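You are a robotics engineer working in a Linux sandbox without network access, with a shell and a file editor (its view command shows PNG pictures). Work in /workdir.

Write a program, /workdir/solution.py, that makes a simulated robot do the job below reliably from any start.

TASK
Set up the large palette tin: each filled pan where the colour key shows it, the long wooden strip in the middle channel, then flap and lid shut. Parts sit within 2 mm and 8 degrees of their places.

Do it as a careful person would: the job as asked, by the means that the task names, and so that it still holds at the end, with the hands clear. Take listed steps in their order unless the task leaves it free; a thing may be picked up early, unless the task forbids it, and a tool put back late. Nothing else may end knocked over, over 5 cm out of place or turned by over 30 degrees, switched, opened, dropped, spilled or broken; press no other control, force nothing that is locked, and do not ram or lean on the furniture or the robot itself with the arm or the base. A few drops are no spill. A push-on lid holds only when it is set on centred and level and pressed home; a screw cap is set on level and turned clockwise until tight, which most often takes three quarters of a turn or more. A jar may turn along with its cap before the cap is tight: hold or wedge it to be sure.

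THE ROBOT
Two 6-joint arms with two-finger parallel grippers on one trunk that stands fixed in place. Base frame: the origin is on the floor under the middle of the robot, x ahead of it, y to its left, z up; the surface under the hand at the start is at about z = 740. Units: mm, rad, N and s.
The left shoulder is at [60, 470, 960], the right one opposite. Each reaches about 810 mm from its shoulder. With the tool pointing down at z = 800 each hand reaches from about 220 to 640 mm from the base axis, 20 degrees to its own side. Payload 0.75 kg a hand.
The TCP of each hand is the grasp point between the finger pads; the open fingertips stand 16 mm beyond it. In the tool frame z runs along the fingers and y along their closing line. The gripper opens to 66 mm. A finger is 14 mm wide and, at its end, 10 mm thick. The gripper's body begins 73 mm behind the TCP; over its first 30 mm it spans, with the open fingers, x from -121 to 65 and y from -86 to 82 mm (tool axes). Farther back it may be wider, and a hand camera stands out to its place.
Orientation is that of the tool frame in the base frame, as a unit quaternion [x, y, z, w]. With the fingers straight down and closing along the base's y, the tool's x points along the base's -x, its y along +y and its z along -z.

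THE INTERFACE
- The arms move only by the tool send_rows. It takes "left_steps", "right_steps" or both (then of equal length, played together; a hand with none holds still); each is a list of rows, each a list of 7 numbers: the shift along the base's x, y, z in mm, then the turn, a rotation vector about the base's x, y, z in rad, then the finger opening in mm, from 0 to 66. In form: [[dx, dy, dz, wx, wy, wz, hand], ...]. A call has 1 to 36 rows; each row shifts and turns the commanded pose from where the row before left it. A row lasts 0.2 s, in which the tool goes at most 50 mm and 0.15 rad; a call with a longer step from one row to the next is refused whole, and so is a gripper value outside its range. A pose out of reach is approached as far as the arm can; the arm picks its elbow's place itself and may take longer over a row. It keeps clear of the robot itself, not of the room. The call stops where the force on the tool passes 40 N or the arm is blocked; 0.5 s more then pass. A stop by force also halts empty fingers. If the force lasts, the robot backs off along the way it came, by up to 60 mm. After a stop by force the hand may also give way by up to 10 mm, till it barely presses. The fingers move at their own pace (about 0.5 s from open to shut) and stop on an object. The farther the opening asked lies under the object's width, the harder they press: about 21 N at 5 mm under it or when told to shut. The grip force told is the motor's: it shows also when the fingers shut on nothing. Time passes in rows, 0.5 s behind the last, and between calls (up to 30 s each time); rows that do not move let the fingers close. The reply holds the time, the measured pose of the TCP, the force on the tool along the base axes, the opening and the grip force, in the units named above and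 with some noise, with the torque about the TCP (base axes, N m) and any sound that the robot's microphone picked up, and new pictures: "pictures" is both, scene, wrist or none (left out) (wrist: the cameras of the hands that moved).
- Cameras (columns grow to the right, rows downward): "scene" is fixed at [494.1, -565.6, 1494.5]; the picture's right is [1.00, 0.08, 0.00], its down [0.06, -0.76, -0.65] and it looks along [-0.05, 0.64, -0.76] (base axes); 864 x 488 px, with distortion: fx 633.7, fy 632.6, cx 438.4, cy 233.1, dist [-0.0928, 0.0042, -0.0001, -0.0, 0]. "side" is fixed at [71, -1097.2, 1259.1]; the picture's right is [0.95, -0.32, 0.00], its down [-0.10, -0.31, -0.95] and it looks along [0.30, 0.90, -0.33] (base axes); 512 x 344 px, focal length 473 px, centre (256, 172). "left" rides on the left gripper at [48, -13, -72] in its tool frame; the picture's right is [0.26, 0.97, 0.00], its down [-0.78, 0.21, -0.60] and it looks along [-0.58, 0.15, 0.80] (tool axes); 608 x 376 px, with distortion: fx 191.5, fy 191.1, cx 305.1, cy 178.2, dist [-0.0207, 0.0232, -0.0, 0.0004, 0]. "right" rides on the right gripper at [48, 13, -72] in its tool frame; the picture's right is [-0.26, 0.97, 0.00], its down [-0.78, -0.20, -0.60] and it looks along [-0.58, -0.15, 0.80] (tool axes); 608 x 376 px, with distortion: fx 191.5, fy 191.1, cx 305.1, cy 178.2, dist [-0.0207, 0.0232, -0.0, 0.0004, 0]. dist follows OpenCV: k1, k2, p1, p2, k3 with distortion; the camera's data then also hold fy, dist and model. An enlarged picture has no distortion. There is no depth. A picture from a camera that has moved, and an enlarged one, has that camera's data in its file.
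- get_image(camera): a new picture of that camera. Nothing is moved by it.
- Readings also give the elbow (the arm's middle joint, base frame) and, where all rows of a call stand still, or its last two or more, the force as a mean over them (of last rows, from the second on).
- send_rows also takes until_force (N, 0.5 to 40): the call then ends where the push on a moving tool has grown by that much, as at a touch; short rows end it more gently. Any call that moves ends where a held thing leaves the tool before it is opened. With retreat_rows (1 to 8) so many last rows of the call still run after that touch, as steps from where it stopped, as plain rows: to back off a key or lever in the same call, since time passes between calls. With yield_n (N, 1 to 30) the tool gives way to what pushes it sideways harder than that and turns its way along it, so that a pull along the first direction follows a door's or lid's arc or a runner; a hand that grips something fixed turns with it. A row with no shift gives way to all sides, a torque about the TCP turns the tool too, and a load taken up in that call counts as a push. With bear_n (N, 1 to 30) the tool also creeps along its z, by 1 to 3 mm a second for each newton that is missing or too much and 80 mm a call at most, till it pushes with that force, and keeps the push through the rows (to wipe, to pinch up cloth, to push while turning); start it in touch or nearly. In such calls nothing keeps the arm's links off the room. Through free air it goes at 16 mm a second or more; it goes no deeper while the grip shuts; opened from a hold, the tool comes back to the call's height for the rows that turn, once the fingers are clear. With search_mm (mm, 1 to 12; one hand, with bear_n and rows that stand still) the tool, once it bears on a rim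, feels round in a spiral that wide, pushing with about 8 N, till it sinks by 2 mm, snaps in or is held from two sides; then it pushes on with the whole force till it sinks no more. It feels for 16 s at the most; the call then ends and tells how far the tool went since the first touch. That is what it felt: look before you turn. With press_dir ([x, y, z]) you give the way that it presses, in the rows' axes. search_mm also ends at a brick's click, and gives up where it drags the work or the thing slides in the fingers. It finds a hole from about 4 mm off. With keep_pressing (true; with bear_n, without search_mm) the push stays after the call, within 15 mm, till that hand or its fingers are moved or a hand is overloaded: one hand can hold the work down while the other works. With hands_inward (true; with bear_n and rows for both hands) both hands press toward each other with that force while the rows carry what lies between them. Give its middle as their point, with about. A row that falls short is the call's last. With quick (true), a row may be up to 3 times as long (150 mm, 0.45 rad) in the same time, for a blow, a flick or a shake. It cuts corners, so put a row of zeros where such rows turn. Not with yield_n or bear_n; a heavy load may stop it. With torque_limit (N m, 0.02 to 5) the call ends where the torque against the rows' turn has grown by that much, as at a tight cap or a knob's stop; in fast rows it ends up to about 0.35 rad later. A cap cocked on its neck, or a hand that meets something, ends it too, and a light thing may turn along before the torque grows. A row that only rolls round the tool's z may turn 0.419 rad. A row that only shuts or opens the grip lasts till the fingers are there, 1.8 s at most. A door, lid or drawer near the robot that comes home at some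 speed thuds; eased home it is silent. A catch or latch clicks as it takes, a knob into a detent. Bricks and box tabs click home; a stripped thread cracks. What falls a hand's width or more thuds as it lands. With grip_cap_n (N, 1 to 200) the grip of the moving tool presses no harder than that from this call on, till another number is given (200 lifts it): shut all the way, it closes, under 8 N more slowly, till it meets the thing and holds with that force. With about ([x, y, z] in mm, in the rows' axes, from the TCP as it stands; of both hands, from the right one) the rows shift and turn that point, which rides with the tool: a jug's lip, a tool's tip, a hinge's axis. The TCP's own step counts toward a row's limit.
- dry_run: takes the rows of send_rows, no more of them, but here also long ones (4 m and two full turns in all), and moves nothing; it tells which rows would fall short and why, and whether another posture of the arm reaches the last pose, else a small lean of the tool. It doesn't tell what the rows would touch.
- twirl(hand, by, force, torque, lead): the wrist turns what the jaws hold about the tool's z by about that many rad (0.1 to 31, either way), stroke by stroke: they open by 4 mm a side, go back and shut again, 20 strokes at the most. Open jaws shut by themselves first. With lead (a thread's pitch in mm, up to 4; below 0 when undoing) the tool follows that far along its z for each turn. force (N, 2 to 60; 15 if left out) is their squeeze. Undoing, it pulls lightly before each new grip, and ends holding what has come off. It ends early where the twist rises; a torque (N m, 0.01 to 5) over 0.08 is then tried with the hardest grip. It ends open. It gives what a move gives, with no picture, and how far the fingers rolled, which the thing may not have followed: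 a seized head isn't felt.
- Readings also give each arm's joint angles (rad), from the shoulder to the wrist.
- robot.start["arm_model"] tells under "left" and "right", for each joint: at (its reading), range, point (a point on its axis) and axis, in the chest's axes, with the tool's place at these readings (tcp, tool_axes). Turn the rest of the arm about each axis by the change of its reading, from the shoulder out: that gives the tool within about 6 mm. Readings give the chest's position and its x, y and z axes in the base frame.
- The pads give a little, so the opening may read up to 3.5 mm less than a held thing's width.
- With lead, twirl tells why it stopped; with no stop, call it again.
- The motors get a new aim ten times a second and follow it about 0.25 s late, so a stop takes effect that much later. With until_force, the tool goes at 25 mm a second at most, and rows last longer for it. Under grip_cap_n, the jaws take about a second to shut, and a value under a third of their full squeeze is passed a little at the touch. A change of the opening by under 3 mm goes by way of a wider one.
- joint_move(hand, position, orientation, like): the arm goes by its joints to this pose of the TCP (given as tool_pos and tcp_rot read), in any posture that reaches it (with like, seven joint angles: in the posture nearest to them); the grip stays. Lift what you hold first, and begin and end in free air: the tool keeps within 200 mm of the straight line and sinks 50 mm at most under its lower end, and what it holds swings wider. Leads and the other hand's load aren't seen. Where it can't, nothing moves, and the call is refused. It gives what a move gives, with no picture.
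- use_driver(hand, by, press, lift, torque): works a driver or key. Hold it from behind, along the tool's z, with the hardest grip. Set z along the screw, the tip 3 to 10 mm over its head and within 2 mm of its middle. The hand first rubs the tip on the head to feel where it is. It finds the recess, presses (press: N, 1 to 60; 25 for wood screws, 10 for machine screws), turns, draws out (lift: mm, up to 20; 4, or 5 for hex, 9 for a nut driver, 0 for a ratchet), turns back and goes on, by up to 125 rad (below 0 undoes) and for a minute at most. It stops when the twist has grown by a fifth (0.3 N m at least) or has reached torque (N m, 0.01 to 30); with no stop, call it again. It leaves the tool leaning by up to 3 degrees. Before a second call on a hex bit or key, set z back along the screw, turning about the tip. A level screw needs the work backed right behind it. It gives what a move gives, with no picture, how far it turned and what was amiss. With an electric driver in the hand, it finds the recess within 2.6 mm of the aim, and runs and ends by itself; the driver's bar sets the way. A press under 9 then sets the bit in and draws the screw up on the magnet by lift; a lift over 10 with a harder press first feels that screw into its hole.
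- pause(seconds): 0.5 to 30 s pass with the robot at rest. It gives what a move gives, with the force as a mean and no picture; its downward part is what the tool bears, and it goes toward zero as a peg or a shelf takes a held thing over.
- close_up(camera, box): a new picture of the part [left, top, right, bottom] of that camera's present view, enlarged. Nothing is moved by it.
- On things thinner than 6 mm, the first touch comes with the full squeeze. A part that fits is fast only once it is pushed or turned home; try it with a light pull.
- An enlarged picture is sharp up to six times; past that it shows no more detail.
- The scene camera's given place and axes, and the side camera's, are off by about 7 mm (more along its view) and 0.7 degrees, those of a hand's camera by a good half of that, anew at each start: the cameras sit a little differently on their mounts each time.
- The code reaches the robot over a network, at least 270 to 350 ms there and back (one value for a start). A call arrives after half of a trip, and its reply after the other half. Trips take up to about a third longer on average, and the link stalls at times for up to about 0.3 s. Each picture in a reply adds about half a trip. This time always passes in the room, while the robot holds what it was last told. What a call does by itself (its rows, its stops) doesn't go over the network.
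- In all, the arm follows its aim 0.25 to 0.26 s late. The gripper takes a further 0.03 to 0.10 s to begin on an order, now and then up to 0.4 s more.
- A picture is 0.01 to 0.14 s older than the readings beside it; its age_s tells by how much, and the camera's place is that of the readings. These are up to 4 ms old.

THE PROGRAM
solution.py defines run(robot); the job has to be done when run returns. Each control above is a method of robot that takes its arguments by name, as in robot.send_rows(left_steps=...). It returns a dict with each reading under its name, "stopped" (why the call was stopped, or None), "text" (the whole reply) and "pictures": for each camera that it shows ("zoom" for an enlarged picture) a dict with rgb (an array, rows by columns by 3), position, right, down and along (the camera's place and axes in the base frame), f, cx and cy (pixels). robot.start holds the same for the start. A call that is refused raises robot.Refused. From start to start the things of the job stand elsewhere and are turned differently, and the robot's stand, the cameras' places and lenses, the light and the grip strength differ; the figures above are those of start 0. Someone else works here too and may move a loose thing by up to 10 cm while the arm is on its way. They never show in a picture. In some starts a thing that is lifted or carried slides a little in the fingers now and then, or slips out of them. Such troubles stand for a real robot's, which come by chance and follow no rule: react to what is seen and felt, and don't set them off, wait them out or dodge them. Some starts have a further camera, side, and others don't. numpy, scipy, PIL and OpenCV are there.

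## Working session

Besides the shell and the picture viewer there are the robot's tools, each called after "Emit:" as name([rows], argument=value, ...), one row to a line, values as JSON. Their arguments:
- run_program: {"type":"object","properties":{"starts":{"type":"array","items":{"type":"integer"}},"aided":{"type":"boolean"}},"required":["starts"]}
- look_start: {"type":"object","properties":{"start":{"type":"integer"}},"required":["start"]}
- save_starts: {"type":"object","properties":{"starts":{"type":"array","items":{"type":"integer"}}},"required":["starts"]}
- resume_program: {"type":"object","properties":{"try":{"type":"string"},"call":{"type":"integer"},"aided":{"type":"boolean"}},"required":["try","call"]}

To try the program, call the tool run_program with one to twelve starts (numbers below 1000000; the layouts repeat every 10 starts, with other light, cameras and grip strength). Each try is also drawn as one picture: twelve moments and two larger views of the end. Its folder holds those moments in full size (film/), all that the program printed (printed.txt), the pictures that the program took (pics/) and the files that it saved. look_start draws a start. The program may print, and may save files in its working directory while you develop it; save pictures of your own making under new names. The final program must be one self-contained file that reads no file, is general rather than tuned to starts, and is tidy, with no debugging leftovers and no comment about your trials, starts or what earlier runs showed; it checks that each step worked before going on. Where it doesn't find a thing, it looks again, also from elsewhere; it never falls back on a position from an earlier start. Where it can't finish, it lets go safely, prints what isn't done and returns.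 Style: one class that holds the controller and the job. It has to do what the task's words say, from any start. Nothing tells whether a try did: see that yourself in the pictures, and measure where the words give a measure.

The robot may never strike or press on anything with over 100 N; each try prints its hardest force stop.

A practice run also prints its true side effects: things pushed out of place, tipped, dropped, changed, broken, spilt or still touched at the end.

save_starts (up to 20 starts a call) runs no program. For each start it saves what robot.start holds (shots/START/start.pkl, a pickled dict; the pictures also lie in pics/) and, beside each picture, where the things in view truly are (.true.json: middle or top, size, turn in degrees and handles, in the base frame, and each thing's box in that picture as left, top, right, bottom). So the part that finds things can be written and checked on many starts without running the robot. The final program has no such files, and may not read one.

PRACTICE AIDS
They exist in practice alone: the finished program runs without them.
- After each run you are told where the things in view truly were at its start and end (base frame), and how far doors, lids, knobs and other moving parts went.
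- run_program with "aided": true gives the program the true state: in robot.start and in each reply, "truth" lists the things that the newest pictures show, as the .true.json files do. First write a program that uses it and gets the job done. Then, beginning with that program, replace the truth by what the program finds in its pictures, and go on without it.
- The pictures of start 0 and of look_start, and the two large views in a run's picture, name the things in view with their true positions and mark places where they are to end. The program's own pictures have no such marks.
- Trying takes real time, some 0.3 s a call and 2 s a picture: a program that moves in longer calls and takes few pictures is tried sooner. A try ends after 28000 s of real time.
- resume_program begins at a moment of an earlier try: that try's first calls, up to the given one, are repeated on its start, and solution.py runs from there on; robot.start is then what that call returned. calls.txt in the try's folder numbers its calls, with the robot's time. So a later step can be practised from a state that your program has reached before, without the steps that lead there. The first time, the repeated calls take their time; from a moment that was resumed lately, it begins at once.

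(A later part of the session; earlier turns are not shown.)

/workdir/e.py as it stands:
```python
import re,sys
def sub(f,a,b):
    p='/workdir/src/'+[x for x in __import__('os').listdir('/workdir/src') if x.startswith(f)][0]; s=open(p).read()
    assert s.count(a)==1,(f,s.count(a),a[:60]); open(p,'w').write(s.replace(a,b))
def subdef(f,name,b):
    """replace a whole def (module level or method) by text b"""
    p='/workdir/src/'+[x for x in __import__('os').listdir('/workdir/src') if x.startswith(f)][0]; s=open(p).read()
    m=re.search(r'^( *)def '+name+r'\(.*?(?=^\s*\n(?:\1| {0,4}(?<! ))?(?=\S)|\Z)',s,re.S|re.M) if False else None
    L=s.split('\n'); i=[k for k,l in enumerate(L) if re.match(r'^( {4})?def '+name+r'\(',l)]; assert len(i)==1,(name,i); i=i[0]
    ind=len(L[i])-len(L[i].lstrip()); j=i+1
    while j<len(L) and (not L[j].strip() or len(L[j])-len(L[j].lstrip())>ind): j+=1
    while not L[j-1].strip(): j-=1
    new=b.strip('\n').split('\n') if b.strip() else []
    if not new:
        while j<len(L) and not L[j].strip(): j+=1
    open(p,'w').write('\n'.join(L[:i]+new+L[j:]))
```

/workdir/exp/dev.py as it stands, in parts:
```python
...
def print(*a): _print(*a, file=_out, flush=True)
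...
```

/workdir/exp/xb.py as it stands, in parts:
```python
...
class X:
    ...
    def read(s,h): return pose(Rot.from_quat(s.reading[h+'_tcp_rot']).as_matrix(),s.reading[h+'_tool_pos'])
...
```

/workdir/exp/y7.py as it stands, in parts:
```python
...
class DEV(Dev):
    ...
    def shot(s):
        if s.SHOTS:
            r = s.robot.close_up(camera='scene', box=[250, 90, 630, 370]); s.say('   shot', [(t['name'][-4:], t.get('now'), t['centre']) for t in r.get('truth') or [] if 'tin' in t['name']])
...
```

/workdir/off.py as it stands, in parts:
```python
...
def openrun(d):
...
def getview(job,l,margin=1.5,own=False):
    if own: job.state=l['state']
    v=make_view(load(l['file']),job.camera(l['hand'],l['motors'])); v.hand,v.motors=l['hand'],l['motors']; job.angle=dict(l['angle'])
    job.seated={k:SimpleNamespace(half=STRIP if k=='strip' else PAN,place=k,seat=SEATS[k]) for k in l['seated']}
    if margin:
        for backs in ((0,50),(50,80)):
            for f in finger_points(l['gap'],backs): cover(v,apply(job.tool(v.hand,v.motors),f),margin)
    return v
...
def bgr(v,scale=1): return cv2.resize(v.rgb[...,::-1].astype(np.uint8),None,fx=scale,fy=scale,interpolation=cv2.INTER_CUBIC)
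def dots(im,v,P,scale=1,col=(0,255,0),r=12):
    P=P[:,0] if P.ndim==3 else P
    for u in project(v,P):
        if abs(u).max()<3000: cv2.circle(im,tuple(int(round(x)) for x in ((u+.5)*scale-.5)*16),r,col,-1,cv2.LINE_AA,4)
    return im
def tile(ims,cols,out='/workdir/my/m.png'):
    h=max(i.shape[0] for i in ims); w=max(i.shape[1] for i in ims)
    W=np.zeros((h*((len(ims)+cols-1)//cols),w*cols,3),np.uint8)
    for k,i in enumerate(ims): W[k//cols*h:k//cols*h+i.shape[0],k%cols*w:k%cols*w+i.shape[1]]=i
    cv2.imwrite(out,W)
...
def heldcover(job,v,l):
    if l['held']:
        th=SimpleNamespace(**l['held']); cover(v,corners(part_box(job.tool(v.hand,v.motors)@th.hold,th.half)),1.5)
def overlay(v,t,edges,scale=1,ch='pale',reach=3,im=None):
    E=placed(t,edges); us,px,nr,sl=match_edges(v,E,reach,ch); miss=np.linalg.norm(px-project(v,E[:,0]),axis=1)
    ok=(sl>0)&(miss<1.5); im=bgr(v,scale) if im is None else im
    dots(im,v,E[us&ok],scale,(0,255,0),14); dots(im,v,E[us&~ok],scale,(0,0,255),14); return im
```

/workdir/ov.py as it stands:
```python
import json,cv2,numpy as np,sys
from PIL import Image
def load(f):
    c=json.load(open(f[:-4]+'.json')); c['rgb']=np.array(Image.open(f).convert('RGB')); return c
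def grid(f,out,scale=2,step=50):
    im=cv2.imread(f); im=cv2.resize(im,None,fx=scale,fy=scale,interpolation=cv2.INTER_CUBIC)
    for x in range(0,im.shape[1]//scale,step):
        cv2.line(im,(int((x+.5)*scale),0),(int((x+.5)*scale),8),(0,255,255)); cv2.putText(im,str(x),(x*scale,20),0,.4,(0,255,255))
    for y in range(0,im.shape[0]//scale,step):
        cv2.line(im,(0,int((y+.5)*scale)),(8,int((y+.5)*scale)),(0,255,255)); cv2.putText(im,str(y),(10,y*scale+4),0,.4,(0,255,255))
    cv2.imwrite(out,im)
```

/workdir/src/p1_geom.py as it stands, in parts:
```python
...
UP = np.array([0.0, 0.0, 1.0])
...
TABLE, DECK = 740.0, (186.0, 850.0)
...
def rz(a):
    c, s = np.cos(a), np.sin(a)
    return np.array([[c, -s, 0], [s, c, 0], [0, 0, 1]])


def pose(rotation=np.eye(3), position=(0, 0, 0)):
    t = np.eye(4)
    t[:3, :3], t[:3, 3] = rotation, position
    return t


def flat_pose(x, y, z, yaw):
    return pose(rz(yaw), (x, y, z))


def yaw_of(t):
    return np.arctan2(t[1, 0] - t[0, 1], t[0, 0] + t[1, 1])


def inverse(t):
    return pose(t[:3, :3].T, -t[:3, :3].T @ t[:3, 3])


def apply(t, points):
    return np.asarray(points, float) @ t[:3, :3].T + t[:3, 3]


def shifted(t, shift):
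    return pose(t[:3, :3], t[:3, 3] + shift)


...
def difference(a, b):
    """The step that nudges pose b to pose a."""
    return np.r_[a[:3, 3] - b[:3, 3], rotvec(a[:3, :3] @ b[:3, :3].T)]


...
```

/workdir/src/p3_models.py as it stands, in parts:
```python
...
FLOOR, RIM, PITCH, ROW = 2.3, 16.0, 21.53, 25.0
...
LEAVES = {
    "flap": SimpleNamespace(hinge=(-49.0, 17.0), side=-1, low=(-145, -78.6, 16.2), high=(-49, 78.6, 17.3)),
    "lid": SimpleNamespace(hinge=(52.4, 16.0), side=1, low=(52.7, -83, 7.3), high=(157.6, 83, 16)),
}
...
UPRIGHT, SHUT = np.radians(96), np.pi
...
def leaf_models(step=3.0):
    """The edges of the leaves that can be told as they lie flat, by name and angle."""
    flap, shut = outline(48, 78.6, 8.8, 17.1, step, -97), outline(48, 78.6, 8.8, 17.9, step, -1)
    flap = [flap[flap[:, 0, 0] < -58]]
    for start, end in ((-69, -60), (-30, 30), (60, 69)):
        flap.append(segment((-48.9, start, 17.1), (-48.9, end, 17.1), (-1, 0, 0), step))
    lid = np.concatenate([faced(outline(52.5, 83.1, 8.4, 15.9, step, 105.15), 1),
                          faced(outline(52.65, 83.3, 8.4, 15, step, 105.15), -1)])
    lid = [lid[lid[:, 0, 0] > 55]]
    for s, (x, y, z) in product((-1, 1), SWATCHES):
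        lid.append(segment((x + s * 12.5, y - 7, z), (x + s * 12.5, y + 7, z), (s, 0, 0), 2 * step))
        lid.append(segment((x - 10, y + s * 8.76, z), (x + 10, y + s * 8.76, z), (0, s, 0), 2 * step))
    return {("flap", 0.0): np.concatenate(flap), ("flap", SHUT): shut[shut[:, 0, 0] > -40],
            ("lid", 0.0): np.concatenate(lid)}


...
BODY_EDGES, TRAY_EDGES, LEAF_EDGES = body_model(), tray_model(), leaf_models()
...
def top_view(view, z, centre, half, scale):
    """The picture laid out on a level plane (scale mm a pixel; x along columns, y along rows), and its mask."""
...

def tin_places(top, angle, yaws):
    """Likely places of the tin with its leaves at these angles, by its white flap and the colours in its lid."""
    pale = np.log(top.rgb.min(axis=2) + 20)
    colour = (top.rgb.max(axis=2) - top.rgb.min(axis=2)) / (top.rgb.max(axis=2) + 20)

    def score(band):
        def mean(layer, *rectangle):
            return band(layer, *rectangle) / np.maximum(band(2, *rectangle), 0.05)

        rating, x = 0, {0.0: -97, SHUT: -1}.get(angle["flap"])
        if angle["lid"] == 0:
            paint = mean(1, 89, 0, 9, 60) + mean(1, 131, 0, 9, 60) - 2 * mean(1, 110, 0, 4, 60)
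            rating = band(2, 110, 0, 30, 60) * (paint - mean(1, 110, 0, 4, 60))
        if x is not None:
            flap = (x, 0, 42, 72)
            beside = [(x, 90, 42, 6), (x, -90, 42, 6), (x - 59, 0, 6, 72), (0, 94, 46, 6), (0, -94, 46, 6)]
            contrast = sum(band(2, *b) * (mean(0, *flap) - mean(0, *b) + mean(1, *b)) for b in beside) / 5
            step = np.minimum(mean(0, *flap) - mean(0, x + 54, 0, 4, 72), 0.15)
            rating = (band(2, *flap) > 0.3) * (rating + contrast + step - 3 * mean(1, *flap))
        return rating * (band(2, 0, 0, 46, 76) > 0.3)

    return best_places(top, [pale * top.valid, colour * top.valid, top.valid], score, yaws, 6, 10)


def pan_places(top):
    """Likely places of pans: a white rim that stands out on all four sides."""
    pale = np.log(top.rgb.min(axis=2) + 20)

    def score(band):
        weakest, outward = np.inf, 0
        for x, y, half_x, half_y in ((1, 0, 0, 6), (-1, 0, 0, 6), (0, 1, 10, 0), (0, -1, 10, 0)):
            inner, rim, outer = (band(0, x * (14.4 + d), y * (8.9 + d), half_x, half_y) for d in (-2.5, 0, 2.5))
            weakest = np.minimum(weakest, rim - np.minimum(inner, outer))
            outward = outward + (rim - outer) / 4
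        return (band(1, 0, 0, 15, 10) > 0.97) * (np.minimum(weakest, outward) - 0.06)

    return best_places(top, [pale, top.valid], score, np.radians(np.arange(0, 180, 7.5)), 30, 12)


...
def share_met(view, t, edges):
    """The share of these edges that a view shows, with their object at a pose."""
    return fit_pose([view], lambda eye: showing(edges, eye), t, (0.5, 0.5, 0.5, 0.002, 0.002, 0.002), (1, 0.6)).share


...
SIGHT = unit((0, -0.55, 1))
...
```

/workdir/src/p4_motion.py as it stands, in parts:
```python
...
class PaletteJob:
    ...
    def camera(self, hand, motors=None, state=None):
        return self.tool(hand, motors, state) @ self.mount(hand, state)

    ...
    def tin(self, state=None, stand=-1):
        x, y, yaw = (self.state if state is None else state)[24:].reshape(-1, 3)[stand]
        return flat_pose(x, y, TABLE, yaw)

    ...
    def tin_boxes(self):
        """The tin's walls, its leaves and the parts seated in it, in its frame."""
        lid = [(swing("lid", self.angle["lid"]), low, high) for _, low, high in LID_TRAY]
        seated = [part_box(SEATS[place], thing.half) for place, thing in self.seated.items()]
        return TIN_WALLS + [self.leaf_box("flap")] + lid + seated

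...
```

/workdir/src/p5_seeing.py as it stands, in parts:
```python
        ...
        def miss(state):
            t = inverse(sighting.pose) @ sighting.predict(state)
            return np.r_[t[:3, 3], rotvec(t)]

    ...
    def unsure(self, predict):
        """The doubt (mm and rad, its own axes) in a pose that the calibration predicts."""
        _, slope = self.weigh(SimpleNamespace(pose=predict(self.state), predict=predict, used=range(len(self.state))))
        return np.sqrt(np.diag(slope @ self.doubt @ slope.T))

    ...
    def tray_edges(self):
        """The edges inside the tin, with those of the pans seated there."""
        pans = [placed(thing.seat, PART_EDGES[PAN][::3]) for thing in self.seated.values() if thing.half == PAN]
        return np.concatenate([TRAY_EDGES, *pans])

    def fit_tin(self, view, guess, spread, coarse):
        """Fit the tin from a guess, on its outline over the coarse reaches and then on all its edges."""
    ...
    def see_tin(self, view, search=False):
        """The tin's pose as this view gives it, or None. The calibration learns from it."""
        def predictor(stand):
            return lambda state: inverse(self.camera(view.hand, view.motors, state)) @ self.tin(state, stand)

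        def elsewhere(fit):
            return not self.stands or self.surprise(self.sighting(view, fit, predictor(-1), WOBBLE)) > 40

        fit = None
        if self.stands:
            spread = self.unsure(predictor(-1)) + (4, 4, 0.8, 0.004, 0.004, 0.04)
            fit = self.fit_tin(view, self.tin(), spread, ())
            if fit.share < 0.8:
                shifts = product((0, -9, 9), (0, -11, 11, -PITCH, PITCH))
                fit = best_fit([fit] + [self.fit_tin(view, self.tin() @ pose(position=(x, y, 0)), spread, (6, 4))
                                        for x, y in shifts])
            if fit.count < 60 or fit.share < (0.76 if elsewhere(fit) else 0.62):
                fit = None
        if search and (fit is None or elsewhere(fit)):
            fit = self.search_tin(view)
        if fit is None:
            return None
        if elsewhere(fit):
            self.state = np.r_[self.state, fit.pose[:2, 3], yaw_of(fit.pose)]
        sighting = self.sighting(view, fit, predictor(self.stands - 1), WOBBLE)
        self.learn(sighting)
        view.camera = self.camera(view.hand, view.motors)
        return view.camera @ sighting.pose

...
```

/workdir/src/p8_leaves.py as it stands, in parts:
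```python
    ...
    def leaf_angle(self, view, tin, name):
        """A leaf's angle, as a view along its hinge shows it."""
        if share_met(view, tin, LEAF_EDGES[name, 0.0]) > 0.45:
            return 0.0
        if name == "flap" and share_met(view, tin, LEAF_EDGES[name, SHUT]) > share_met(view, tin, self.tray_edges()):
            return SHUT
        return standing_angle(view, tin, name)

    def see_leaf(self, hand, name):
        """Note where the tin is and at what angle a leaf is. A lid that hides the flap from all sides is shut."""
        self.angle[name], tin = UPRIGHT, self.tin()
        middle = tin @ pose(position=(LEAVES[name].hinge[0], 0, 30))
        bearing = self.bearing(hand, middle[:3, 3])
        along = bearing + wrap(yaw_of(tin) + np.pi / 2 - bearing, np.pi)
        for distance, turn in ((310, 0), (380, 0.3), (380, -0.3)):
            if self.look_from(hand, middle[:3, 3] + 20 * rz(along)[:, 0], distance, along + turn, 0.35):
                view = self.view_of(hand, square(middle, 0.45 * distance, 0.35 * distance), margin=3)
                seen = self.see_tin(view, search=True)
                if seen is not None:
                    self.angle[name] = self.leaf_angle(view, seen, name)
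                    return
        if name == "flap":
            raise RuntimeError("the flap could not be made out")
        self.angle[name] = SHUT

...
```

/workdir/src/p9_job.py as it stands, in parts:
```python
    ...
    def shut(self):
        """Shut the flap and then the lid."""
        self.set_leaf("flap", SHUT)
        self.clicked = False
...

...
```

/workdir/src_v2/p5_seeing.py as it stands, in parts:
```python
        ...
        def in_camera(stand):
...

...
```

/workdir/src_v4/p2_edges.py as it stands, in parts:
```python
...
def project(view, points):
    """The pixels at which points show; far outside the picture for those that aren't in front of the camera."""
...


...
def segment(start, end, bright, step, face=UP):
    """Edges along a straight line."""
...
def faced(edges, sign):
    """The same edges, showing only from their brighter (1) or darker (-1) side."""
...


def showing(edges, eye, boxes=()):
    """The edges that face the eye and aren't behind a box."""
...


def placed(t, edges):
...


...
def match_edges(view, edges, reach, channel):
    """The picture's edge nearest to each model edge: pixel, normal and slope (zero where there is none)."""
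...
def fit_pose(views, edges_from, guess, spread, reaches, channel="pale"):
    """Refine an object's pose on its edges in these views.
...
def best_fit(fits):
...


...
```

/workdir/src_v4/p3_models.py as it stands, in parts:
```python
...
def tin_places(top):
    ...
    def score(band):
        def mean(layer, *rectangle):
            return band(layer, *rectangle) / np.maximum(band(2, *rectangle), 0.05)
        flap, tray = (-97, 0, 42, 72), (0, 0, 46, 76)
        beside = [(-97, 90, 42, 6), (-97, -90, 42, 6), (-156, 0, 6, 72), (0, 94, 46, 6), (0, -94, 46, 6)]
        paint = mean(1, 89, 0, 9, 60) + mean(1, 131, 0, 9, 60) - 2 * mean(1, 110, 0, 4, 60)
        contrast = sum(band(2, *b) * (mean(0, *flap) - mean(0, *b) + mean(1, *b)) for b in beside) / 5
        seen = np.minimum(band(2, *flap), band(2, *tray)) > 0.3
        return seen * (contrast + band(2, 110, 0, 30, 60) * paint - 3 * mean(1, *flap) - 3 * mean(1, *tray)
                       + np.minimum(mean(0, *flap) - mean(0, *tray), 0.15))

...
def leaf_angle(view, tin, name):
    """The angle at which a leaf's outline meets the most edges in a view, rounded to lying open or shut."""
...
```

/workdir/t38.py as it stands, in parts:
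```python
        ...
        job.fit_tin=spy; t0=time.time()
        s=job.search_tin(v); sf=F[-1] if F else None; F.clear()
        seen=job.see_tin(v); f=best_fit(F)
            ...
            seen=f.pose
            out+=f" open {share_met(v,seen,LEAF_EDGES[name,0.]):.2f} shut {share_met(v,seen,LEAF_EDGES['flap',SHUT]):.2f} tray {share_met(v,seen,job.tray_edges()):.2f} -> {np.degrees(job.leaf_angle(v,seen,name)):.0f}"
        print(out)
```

View /workdir/my/m.png

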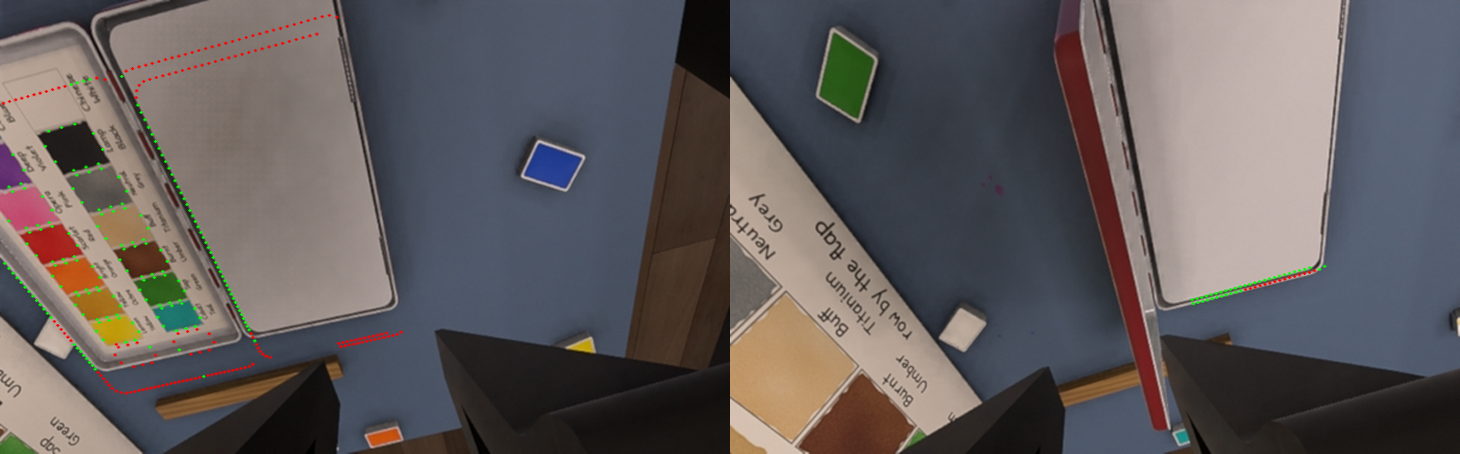

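```bash
cd /workdir && cat > /tmp/e3.py <<'EOF'
exec(open('/workdir/e.py').read())
sub('p3','''    return {("flap", 0.0): np.concatenate(flap), ("flap", SHUT): shut[shut[:, 0, 0] > -40],
            ("lid", 0.0): np.concatenate(lid)}''','''    shut = [shut[shut[:, 0, 0] > -40], segment((-51.9, -72, 16), (-51.9, 72, 16), (1, 0, 0), step)]
    return {("flap", 0.0): np.concatenate(flap), ("flap", SHUT): np.concatenate(shut), ("lid", 0.0): np.concatenate(lid)}''')
subdef('p5','search_tin','''
    def fit_tin_near(self, view, guess, spread):
        """Fit the tin from a guess that may be off by as much as one place in its rows."""
        fit = self.fit_tin(view, guess, spread, ())
        shifts = product((0, -10, 10), (0, -11, 11, -21, 21)) if fit.share < 0.88 else ()
        return best_fit([fit] + [self.fit_tin(view, guess @ pose(position=(x, y, 0)), spread, (6, 4)) for x, y in shifts])

    def search_tin(self, view):
        """Fit the tin wherever it is in the view; None if it isn't there."""
        eye, ray, spread = view.camera[:3, 3], view.camera[:3, :3] @ SIGHT, (25, 25, 15, 0.06, 0.06, 0.15)
        top = top_view(view, TABLE + 12, eye + ray * (TABLE - eye[2]) / ray[2], 330, 3.0)
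        around, widest = (yaw_of(self.tin()), 84) if self.stands else (0, 180)
        places = tin_places(top, self.angle, around + np.radians(np.arange(-widest, widest, 6)))
        if not places:
            return None
        spread = spread * np.array((1, 1, 0.3, 0.3, 0.3, 1) if any(self.angle.values()) else 1)
        fit = best_fit(self.fit_tin(view, shifted(t, -12 * UP), spread, (12, 8, 5, 3)) for _, t in places)
        fit = self.fit_tin_near(view, self.fit_tin(view, fit.pose, spread, (4, 3, 2)).pose, spread)
        return fit if fit.share > 0.76 and fit.count > (90 if any(self.angle.values()) else 200) else None
''')
sub('p5','''            spread = self.unsure(predictor(-1)) + (4, 4, 0.8, 0.004, 0.004, 0.04)
            fit = self.fit_tin(view, self.tin(), spread, ())
            if fit.share < 0.8:
                shifts = product((0, -9, 9), (0, -11, 11, -PITCH, PITCH))
                fit = best_fit([fit] + [self.fit_tin(view, self.tin() @ pose(position=(x, y, 0)), spread, (6, 4))
                                        for x, y in shifts])
''','''            fit = self.fit_tin_near(view, self.tin(), self.unsure(predictor(-1)) + (4, 4, 0.8, 0.004, 0.004, 0.04))
''')
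sub('p5','''        if search and (fit is None or elsewhere(fit)):
            fit = self.search_tin(view)
''','''        if search and (fit is None or fit.share < 0.88 and elsewhere(fit)):
            fit = self.search_tin(view)
''')
sub('p8','middle = tin @ pose(position=(LEAVES[name].hinge[0], 0, 30))','middle = tin @ pose(position=(0.3 * LEAVES[name].hinge[0], 0, 30))')
sub('p8','LEAF_EDGES[name, 0.0]) > 0.45','LEAF_EDGES[name, 0.0]) > 0.5')
sub('p8','''        if share_met(view, tin, LEAF_EDGES[name, 0.0]) > 0.5:''','''        edges = LEAF_EDGES[name, 0.0]
        if share_met(view, tin, edges[np.abs(edges[:, 0, 0]) > 60]) > 0.4:''')
EOF
python3 /tmp/e3.py && sed -i 's/LEAF_EDGES\[name,0.\]/(lambda e:e[abs(e[:,0,0])>60])(LEAF_EDGES[name,0.])/; s/\[-11:\]/[-6:]/' t38.py && python3 t38.py
```

```text
14 #248 flap old 84 true None | fit 0.93 261 search True 0.95 269 0.0 open 0.01 shut 0.25 tray 0.99 -> 84
14 #260 flap old 0 true None | fit 0.90 225 search True 0.96 241 1.2 open 0.79 shut 0.00 tray 0.91 -> 0
14 #275 flap old 84 true None | fit 0.90 234 search True 0.96 256 1.2 open 0.01 shut 0.06 tray 0.87 -> 84
14 #289 flap old 174 true None | fit 0.93 210 search True 0.93 210 0.2 open 0.01 shut 0.99 tray 0.38 -> 180
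14 #303 lid old 96 true None | fit 0.70 65 search False 0.16 30 37.0 open 0.07 shut 0.97 tray 0.26 -> 86
14 #314 lid old 164 true None | fit 0.10 18 search False 0.25 50 88.7
18 #96 flap old 180 true None | fit 0.96 268 search True 0.96 268 0.0 open 0.15 shut 0.24 tray 0.99 -> 80
18 #111 lid old 80 true None | fit 0.53 84 search False 0.11 10 271.0
18 #123 lid old 0 true None | fit 0.28 28 search False 0.04 3 282.0
18 #129 lid old 0 true None | fit 0.91 149 search False 0.25 26 93.8 open 0.46 shut 0.90 tray 0.56 -> 0
18 #144 lid old 92 true None | fit 0.68 105 search True 0.39 46 276.9 open 0.03 shut 0.62 tray 0.32 -> 97
18 #155 lid old 168 true None | fit 0.20 23 search False 0.21 19 115.6
11 #329 flap old 0 true None | fit 0.96 275 search True 0.96 275 0.1 open 1.00 shut 0.17 tray 0.82 -> 0
11 #344 flap old 0 true None | fit 0.96 267 search True 0.96 268 0.1 open 1.00 shut 0.17 tray 0.79 -> 0
11 #358 flap old 171 true None | fit 0.31 88 search True 0.32 59 34.2
12 #680 flap old 0 true None | fit 0.96 258 search True 0.96 258 0.0 open 1.00 shut 0.18 tray 0.73 -> 0
12 #694 flap old 0 true None | fit 0.96 267 search True 0.35 64 43.3 open 1.00 shut 0.17 tray 0.74 -> 0
12 #709 flap old 0 true None | fit 0.96 258 search True 0.96 258 0.0 open 1.00 shut 0.18 tray 0.72 -> 0
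12 #723 flap old 0 true None | fit 0.96 273 search False 0.31 51 49.8 open 1.00 shut 0.17 tray 0.72 -> 0
12 #738 flap old 0 true None | fit 0.96 254 search True 0.96 254 0.0 open 1.00 shut 0.00 tray 0.73 -> 0
12 #753 flap old 0 true None | fit 0.96 274 search True 0.32 61 41.8 open 1.00 shut 0.17 tray 0.74 -> 0
10 #427 flap old 0 true None | fit 0.96 270 search True 0.96 270 0.1 open 0.99 shut 0.08 tray 0.74 -> 0
10 #442 flap old 0 true None | fit 0.96 269 search True 0.96 269 0.0 open 1.00 shut 0.05 tray 0.71 -> 0
10 #457 flap old 0 true None | fit 0.96 273 search True 0.96 273 0.0 open 0.99 shut 0.07 tray 0.72 -> 0
10 #471 flap old 0 true None | fit 0.96 274 search True 0.96 274 0.0 open 0.99 shut 0.06 tray 0.74 -> 0
10 #486 flap old 0 true None | fit 0.96 266 search False 0.38 87 106.8 open 1.00 shut 0.10 tray 0.73 -> 0
10 #500 flap old 0 true None | fit 0.96 272 search False 0.39 90 108.9 open 1.00 shut 0.09 tray 0.76 -> 0
```

```bash
cd /workdir && python3 - <<'EOF'
exec(open('/workdir/e.py').read())
s=open('/workdir/src_v4/p3_models.py').read(); a=s.index('def tin_places'); b=s.index('def pan_places')
old=s[a:b].replace(' - 3 * mean(1, *tray)\n                       +',' - mean(1, *tray)\n                       +')
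subdef('p3','tin_places',old+'''def edge_places(view, t, edges, reach, turn):
    """The level poses, within a reach and a turn of the tin's pose t, at which its edges meet the most in a view."""
    eye, scale = view.camera[:3, 3], 1.2 + reach / 130
    top, span = top_view(view, t[2, 3] + RIM, t[:3, 3], 200 + reach, scale), round(reach / scale)
    pale, valid = np.log(top.rgb.min(axis=2) + 20), cv2.erode(top.valid.astype(np.uint8), np.ones((3, 3)))
    slope_y, slope_x = np.gradient(cv2.GaussianBlur(pale, (0, 0), 0.6)) * valid
    found = []
    for yaw in np.arange(-turn, turn + 0.01, 0.022):
        turned, rating = t @ flat_pose(0, 0, 0, yaw), np.zeros((2 * span + 1, 2 * span + 1))
        points, _, bright, _ = placed(turned, edges).transpose(1, 0, 2)
        points = eye + (points - eye) * (top.z - eye[2]) / (points[:, 2:] - eye[2])
        cells = np.round((points[:, :2] - (top.x[0, 0], top.y[0, 0])) / scale).astype(int)
        for (column, row), (u, v, _) in zip(cells, bright):
            window = np.s_[row - span:row + span + 1, column - span:column + span + 1]
            rating += np.clip(u * slope_x[window] + v * slope_y[window], -0.04, 0.1)
        row, column = np.unravel_index(rating.argmax(), rating.shape)
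        found.append((rating.max(), shifted(turned, scale * np.array([column - span, row - span, 0]))))
    return [t for _, t in sorted(found, key=lambda place: -place[0])[:3]]
''')
subdef('p5','fit_tin','''
    def tin_edges(self):
        """A function that gives the tin's edges that show from an eye, as its leaves and its filling now are."""
        edges = [BODY_EDGES] + [LEAF_EDGES[leaf] for leaf in self.angle.items() if leaf in LEAF_EDGES]
        edges = np.concatenate(edges + [self.tray_edges()] * (self.angle["flap"] == 0))
        boxes = [(t, low + 0.5, high - (0.5, 0.5, 1)) for t, low, high in self.tin_boxes()]
        return lambda eye: showing(edges, eye, boxes)
''')
subdef('p5','fit_tin_near','''
    def fit_tin(self, view, guess, spread, reach, turn):
        """Fit the tin from a guess, trying places within a reach and a turn of that unless it fits well."""
        edges = self.tin_edges()
        fit = fit_pose([view], edges, guess, spread, (2, 1, 0.6))
        if fit.share > 0.88:
            return fit
        places = edge_places(view, guess, edges(apply(inverse(guess), view.camera[:3, 3])), reach, turn)
        return best_fit([fit] + [fit_pose([view], edges, t, spread, (3, 2, 1, 0.6)) for t in places])
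''')
subdef('p5','search_tin','''
    def search_tin(self, view):
        """Fit the open tin wherever it is in the view, however badly the camera is placed; None if it isn't there."""
        eye, ray, spread = view.camera[:3, 3], view.camera[:3, :3] @ SIGHT, (25, 25, 15, 0.06, 0.06, 0.15)
        top = top_view(view, TABLE + 12, eye + ray * (TABLE - eye[2]) / ray[2], 330, 3.0)
        outer, fits = np.concatenate([BODY_EDGES, LEAF_EDGES["flap", 0.0], LEAF_EDGES["lid", 0.0]]), []
        for _, t in tin_places(top):
            t = fit_pose([view], lambda eye: showing(outer, eye), shifted(t, -12 * UP), spread, (12, 8, 5, 3)).pose
            fits.append(fit_pose([view], self.tin_edges(), t, spread, (2, 1, 0.6)))
        fit = fits and self.fit_tin(view, best_fit(fits).pose, spread, 25, 0.05)
        return fit if fits and fit.share > 0.75 and fit.count > 200 else None
''')
sub('p5','''            fit = self.fit_tin_near(view, self.tin(), self.unsure(predictor(-1)) + (4, 4, 0.8, 0.004, 0.004, 0.04))
            if fit.count < 60 or fit.share < (0.76 if elsewhere(fit) else 0.62):
                fit = None
        if search and (fit is None or fit.share < 0.88 and elsewhere(fit)):
''','''            spread = self.unsure(predictor(-1)) + (4, 4, 0.8, 0.004, 0.004, 0.04)
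            for reach, turn in ((28, 0.155), (130, 0.35))[:1 + search]:
                fit = self.fit_tin(view, self.tin(), spread, reach, turn)
                if fit.count >= 60 and fit.share >= (0.76 if elsewhere(fit) else 0.62):
                    break
                fit = None
        if search and fit is None and not any(self.angle.values()):
''')
EOF
cat > t38.py <<'EOF'
exec(open('off.py').read())
# leaf classification on logged see_leaf views, from a disturbed guess
import re,time
rng=np.random.default_rng(0)
for r in ('024_start14','024_start18','023_start11','023_start12','023_start10'):
    job,L=openrun(r); by={l['n']:l for l in L}; txt=open(f'runs/{r}/dev.txt').read()
    for m in list(re.finditer(r'#(\d+)\]   see_leaf (\w+) (\d+)(?:\n.*shot.*\n.*TRUE \w+ (\S+))?',txt))[-5:]:
        n,name=int(m[1]),m[2]; l=by[n]; v=getview(job,l,3,own=True)
        if name=='lid' and r=='024_start18': continue
        job.angle[name]=UPRIGHT; job.angle['flap']=SHUT if name=='lid' else job.angle['flap']; sp=(4,4,1,.005,.005,.04)
        t0=time.time(); f=job.fit_tin(v,job.tin(),sp,28,.155); t1=time.time()
        g=job.fit_tin(v,job.tin()@flat_pose(*rng.uniform(-70,70,2),0,rng.uniform(-.2,.2)),sp,130,.35); t2=time.time()
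        out=f"{r[-2:]} #{n} {name} old {m[3]} | fit {f.share:.2f} {f.count} {difference(f.pose,job.tin())[[0,1,5]]} {t1-t0:.1f}s search {g.share:.2f} {np.abs(g.pose-f.pose)[:2,3].max():.1f} {t2-t1:.1f}s"
        seen=f.pose; e=LEAF_EDGES[name,0.]
        out+=f" open {share_met(v,seen,e[abs(e[:,0,0])>60]):.2f} shut {share_met(v,seen,LEAF_EDGES['flap',SHUT]):.2f} tray {share_met(v,seen,job.tray_edges()):.2f} -> {np.degrees(job.leaf_angle(v,seen,name)):.0f}"
        print(out)
        if n==303: ims=[overlay(v,f.pose,job.tin_edges()(apply(inverse(f.pose),v.camera[:3,3])),1.2)]
        if n==358: ims+=[overlay(v,f.pose,job.tin_edges()(apply(inverse(f.pose),v.camera[:3,3])),1.2)]
tile(ims,2)
EOF
python3 t38.py
```

```text
Traceback (most recent call last):
  File "/workdir/t38.py", line 11, in <module>
    t0=time.time(); f=job.fit_tin(v,job.tin(),sp,28,.155); t1=time.time()
                      ~~~~~~~~~~~^^^^^^^^^^^^^^^^^^^^^^^^
  File "<string>", line 1169, in fit_tin
  File "<string>", line 1163, in tin_edges
TypeError: can't multiply sequence by non-int of type 'numpy.bool'
```

View /workdir/my/m.png

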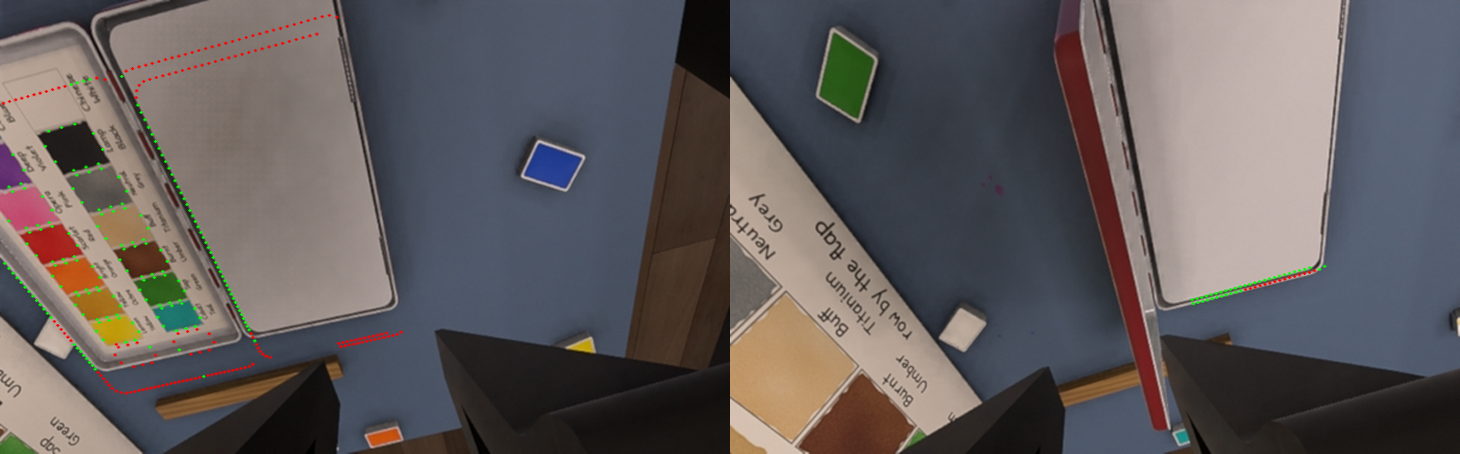

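```bash
cd /workdir && python3 - <<'EOF'
exec(open('/workdir/e.py').read())
sub('p5','''edges + [self.tray_edges()] * (self.angle["flap"] == 0))''','''edges if self.angle["flap"] else edges + [self.tray_edges()])''')
EOF
python3 t38.py
```

```text
14 #260 flap old 0 | fit 0.96 241 [-0.73 -2.09  0.03] 0.4s search 0.96 0.0 0.8s open 1.00 shut 0.14 tray 0.97 -> 0
14 #275 flap old 84 | fit 0.89 233 [ 1.51 -3.08  0.04] 0.0s search 0.96 1.4 0.6s open 0.03 shut 0.07 tray 0.89 -> 85
14 #289 flap old 174 | fit 0.93 210 [  9.99 -12.41  -0.08] 0.2s search 0.93 0.0 0.6s open 0.01 shut 0.86 tray 0.38 -> 180
14 #303 lid old 96 | fit 0.73 67 [-8.42 -1.97 -0.03] 0.1s search 0.73 0.1 0.4s open 0.07 shut 0.77 tray 0.38 -> 86
14 #314 lid old 164 | fit 0.13 25 [28.67 29.66  0.05] 0.1s search 0.32 74.2 0.4s open 0.01 shut 0.11 tray 0.01 -> 55
11 #329 flap old 0 | fit 0.96 274 [ 1.32 -7.1   0.06] 0.0s search 0.96 0.0 0.6s open 1.00 shut 0.17 tray 0.82 -> 0
11 #344 flap old 0 | fit 0.96 267 [ 2.51  4.12 -0.05] 0.0s search 0.96 0.0 0.6s open 1.00 shut 0.17 tray 0.79 -> 0
11 #358 flap old 171 | fit 0.97 276 [  3.45 -10.69   0.11] 0.2s search 0.97 0.0 0.9s open 1.00 shut 0.11 tray 0.82 -> 0
12 #694 flap old 0 | fit 0.96 267 [ 3.22 -5.67  0.07] 0.4s search 0.96 0.0 0.7s open 1.00 shut 0.17 tray 0.74 -> 0
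12 #709 flap old 0 | fit 0.96 259 [ 4.03  6.76 -0.06] 0.2s search 0.96 0.0 0.6s open 1.00 shut 0.18 tray 0.75 -> 0
12 #723 flap old 0 | fit 0.96 273 [ 3.23 -7.28  0.07] 0.2s search 0.96 0.0 0.6s open 1.00 shut 0.17 tray 0.73 -> 0
12 #738 flap old 0 | fit 0.96 254 [ 4.83 13.33 -0.1 ] 0.2s search 0.96 0.0 0.6s open 1.00 shut 0.00 tray 0.73 -> 0
12 #753 flap old 0 | fit 0.96 274 [ 2.   -7.96  0.07] 0.2s search 0.96 0.0 0.5s open 1.00 shut 0.17 tray 0.75 -> 0
10 #442 flap old 0 | fit 0.96 269 [ 2.76  5.7  -0.07] 0.2s search 0.96 0.0 0.6s open 1.00 shut 0.05 tray 0.72 -> 0
10 #457 flap old 0 | fit 0.96 274 [ 4.03 -7.87  0.07] 0.2s search 0.96 0.0 0.5s open 0.99 shut 0.07 tray 0.71 -> 0
10 #471 flap old 0 | fit 0.96 275 [ 5.53  9.52 -0.06] 0.2s search 0.96 0.0 0.5s open 0.99 shut 0.06 tray 0.74 -> 0
10 #486 flap old 0 | fit 0.96 266 [ 2.28 -3.29  0.03] 0.0s search 0.96 0.0 0.5s open 1.00 shut 0.10 tray 0.73 -> 0
10 #500 flap old 0 | fit 0.96 272 [ 3.66 -6.5   0.05] 0.2s search 0.96 0.0 0.7s open 1.00 shut 0.09 tray 0.76 -> 0
```

View /workdir/my/m.png

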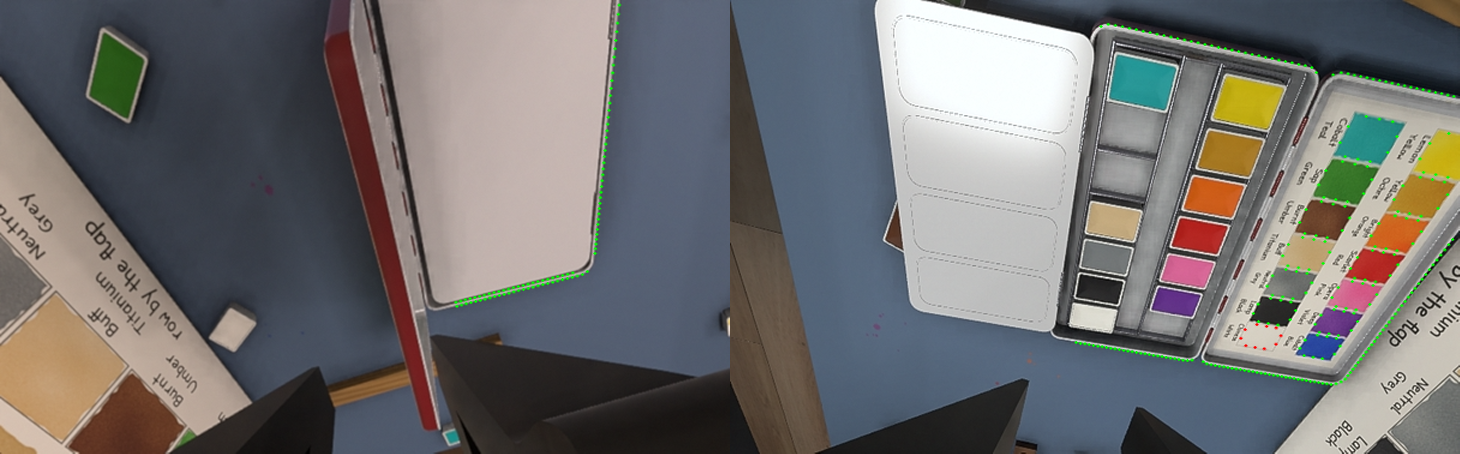

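```bash
cd /workdir && sed -i 's/if fit.share > 0.88:/if fit.share > 0.92:/' src/p5_seeing.py && cat > t39.py <<'EOF'
exec(open('off.py').read())
job,L=openrun('024_start14'); by={l['n']:l for l in L}
for n in (289,303):
    v=getview(job,by[n],3,own=True); job.angle={'flap':SHUT,'lid':0. if n==289 else UPRIGHT}
    f=job.fit_tin(v,job.tin(),(4,4,1,.005,.005,.04),28,.155); t=f.pose
    E0=job.tin_edges()(apply(inverse(t),v.camera[:3,3])); E=placed(t,E0); us,px,nr,sl=match_edges(v,E,3,'pale'); miss=np.sum((px-project(v,E[:,0]))*nr,1)*in_camera(v,E[:,0])[:,2]/v.f
    P=E0[:,0]
    for name,m in (('x-52',P[:,0]<-51.8),('x47',np.abs(P[:,0]-47)<.01),('y78',np.abs(P[:,1]-78.6)<.01),('y-78',np.abs(P[:,1]+78.6)<.01),('y83',(P[:,1]>82.9)&(P[:,0]<50)),('y-83',(P[:,1]<-82.9)&(P[:,0]<50))):
        m=m&us; print(n,name,m.sum(),miss[m][::4].round(1))
EOF
python3 t39.py
cat > t40.py <<'EOF'
exec(open('off.py').read())
# replay see_tin on all logged tin views
import time,re
for r in sys.argv[1:]:
    job,L=openrun(r); out=[]; S=[]; t0=time.time()
    for i,l in enumerate(L):
        if len(l['state'])==24 or any(l['angle'].values()): continue
        size=np.linalg.norm(l['points'][1]-l['points'][0])
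        if size<100 or (l['held'] and size<110): continue
        v=getview(job,l,own=True); heldcover(job,v,l)
        f=job.fit_tin(v,job.tin(),(4,4,1.2,.006,.006,.04),28,.155); d=difference(f.pose,job.tin())
        if f.count>=60: S.append(f.share)
        if f.count>=60 and (f.share<.7 or np.abs(d[:2]).max()>4): out.append(f"#{l['n']}{'h' if l['held'] else ''} {f.share:.2f}/{f.count} {d[:2].round().astype(int)}")
    print(r,len(S),np.percentile(S,[5,25,50,75]),f'{time.time()-t0:.0f}s',' '.join(out))
EOF
python3 t40.py 023_start12 023_start11
```

```text
289 x-52 46 [ 0.   0.1  0.  -0.  -0.  -0.  -0.   0.  -0.  -0.1 -0.  -0. ]
289 x47 47 [0.1 0.1 0.1 0.1 0.1 0.1 0.1 0.1 0.1 0.2 0.2 0.1]
289 y78 26 [1.6 1.4 1.3 1.2 1.1 1.  0.9]
289 y-78 9 [0.  0.1 0. ]
289 y83 29 [ 0.4  0.3  0.1  0.1 -0.  -0.1 -0.2 -0.2]
289 y-83 4 [0.2]
303 x-52 39 [-0. -0.  0. -0. -0. -0. -0. -0.  0. -0.]
303 x47 0 []
303 y78 25 [1.1 1.1 1.1 1.1 1.1 1.1 1.1]
303 y-78 0 []
303 y83 26 [-0.  -0.1 -0.  -0.  -0.  -0.  -0. ]
303 y-83 0 []
023_start12 190 [0.72 0.83 0.89 0.95] 78s #7 0.97/773 [14 -1] #18 0.96/851 [10  5] #107h 0.69/206 [0 2] #128h 0.66/100 [0 1] #137h 0.68/100 [0 1] #164 0.64/281 [0 5] #166 0.65/241 [0 4] #168 0.89/883 [0 5] #170 1.00/66 [0 4] #179 1.00/77 [-1  6] #181 0.87/488 [0 6] #237 0.70/312 [0 3] #239 0.64/236 [-1  3] #260 0.81/451 [-8  1] #367 0.88/638 [-9  1] #369 0.89/634 [-10   1] #371 0.91/1207 [-9  0]
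023_start11 72 [0.67 0.76 0.85 0.94] 30s #7 0.98/658 [6 3] #18 0.94/780 [-1 -5] #137h 0.67/252 [ 0 -1] #140h 0.66/237 [ 0 -1] #148 0.67/284 [ 0 -1] #161h 0.68/230 [ 0 -1] #167 0.68/356 [ 1 -1] #169 0.69/266 [ 0 -1] #183h 0.66/250 [ 0 -1] #191 0.67/230 [-1  0]
```

```bash
cd /workdir && python3 - <<'EOF'
exec(open('/workdir/e.py').read())
sub('p3','''    shut = [shut[shut[:, 0, 0] > -40], segment((-51.9, -72, 16), (-51.9, 72, 16), (1, 0, 0), step)]''',
'''    shut = [shut[shut[:, 0, 0] > 42], faced(shut[np.abs(shut[:, 0, 0]) < 40], -1),
            segment((-51.9, -72, 16), (-51.9, 72, 16), (1, 0, 0), step)]''')
EOF
cat > t41.py <<'EOF'
exec(open('off.py').read())
ims=[]
for r,ns in (('023_start12',(164,239)),('023_start11',(137,167))):
  job,L=openrun(r); by={l['n']:l for l in L}
  for n in ns:
    l=by[n]; v=getview(job,l,own=True); heldcover(job,v,l)
    f=job.fit_tin(v,job.tin(),(4,4,1.2,.006,.006,.04),28,.155); t=f.pose
    E=placed(t,job.tin_edges()(apply(inverse(t),v.camera[:3,3]))); z=in_camera(v,E[:,0])[:,2]
    us,px,nr,sl=match_edges(v,E,3,'pale'); miss=np.linalg.norm(px-project(v,E[:,0]),axis=1); ok=(sl>0)&(miss<np.maximum(1.2,.35*v.f/z))
    im=bgr(v,1.1); dots(im,v,E[us&ok],1.1,(0,255,0),20); dots(im,v,E[us&~ok],1.1,(0,0,255),20); ims.append(im)
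tile(ims,2)
EOF
python3 t41.py
```

```text
(no output)
```

View /workdir/my/m.png

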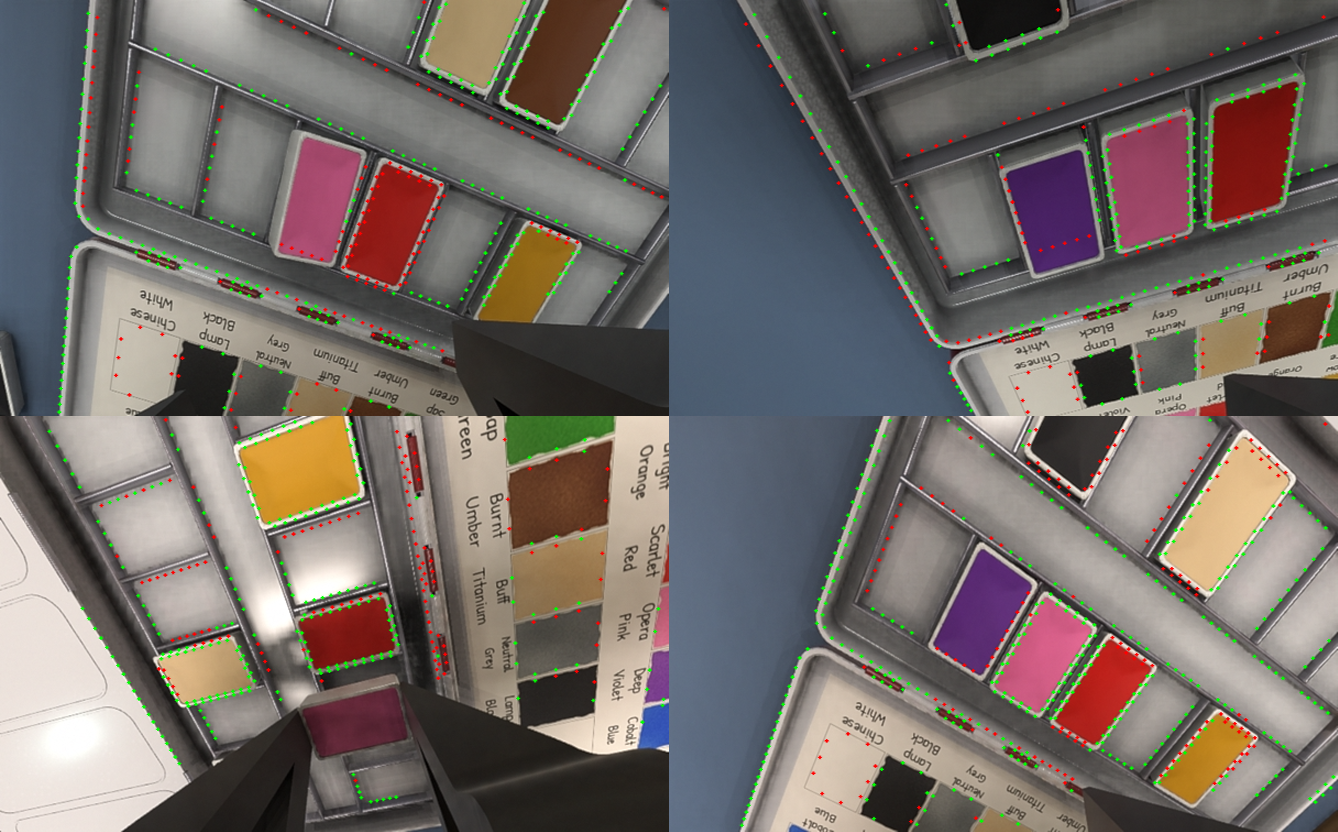

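```bash
cd /workdir && cat > t42.py <<'EOF'
exec(open('off.py').read())
rng=np.random.default_rng(1)
for r in sys.argv[1:]:
    job,L=openrun(r); F=[]; G=[]
    for i,l in enumerate(L[::2]):
        if len(l['state'])==24 or any(l['angle'].values()): continue
        size=np.linalg.norm(l['points'][1]-l['points'][0])
        if size<100 or (l['held'] and size<110): continue
        v=getview(job,l,own=True); heldcover(job,v,l); sp=(4,4,1.2,.006,.006,.04)
        f=job.fit_tin(v,job.tin(),sp,28,.155)
        if f.count<60: continue
        a=rng.uniform(0,6.3); g=job.fit_tin(v,f.pose@flat_pose(*rng.uniform(45,90)*rz(a)[:2,0],0,0),sp,28,.155)
        if g.count>=60 and np.abs(g.pose-f.pose)[:2,3].max()>2: F.append((round(float(g.share),2),int(g.count),l['n']))
        g=job.fit_tin(v,f.pose@flat_pose(*rng.uniform(-20,20,2),0,rng.uniform(-.1,.1)),sp,28,.155)
        if np.abs(g.pose-f.pose)[:2,3].max()>2: G.append((round(float(g.share),2),int(g.count),round(float(f.share),2),int(f.count),l['n'],difference(g.pose,f.pose)[:2].round().tolist()))
    print(r,'far',sorted(F)[::-1][:7],'\n near wrong',G)
EOF
python3 t42.py 023_start12 & python3 t42.py 023_start11 023_start10; wait
```

```text
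023_start11 far [(0.65, 75, 78), (0.63, 62, 81), (0.59, 275, 27), (0.56, 203, 259), (0.56, 126, 31), (0.54, 333, 23), (0.53, 277, 253)] 
 near wrong []
023_start10 far [(0.78, 73, 52), (0.73, 65, 43), (0.62, 214, 92), (0.58, 384, 262), (0.54, 371, 35), (0.54, 332, 27), (0.53, 90, 104)] 
 near wrong [(0.96, 828, 0.69, 572, 20, [4.0, -0.0]), (0.58, 250, 0.82, 262, 225, [-2.0, 22.0])]
023_start12 far [(0.72, 551, 367), (0.71, 319, 423), (0.71, 173, 575), (0.69, 70, 448), (0.68, 113, 338), (0.65, 515, 457), (0.64, 491, 487)] 
 near wrong []
```

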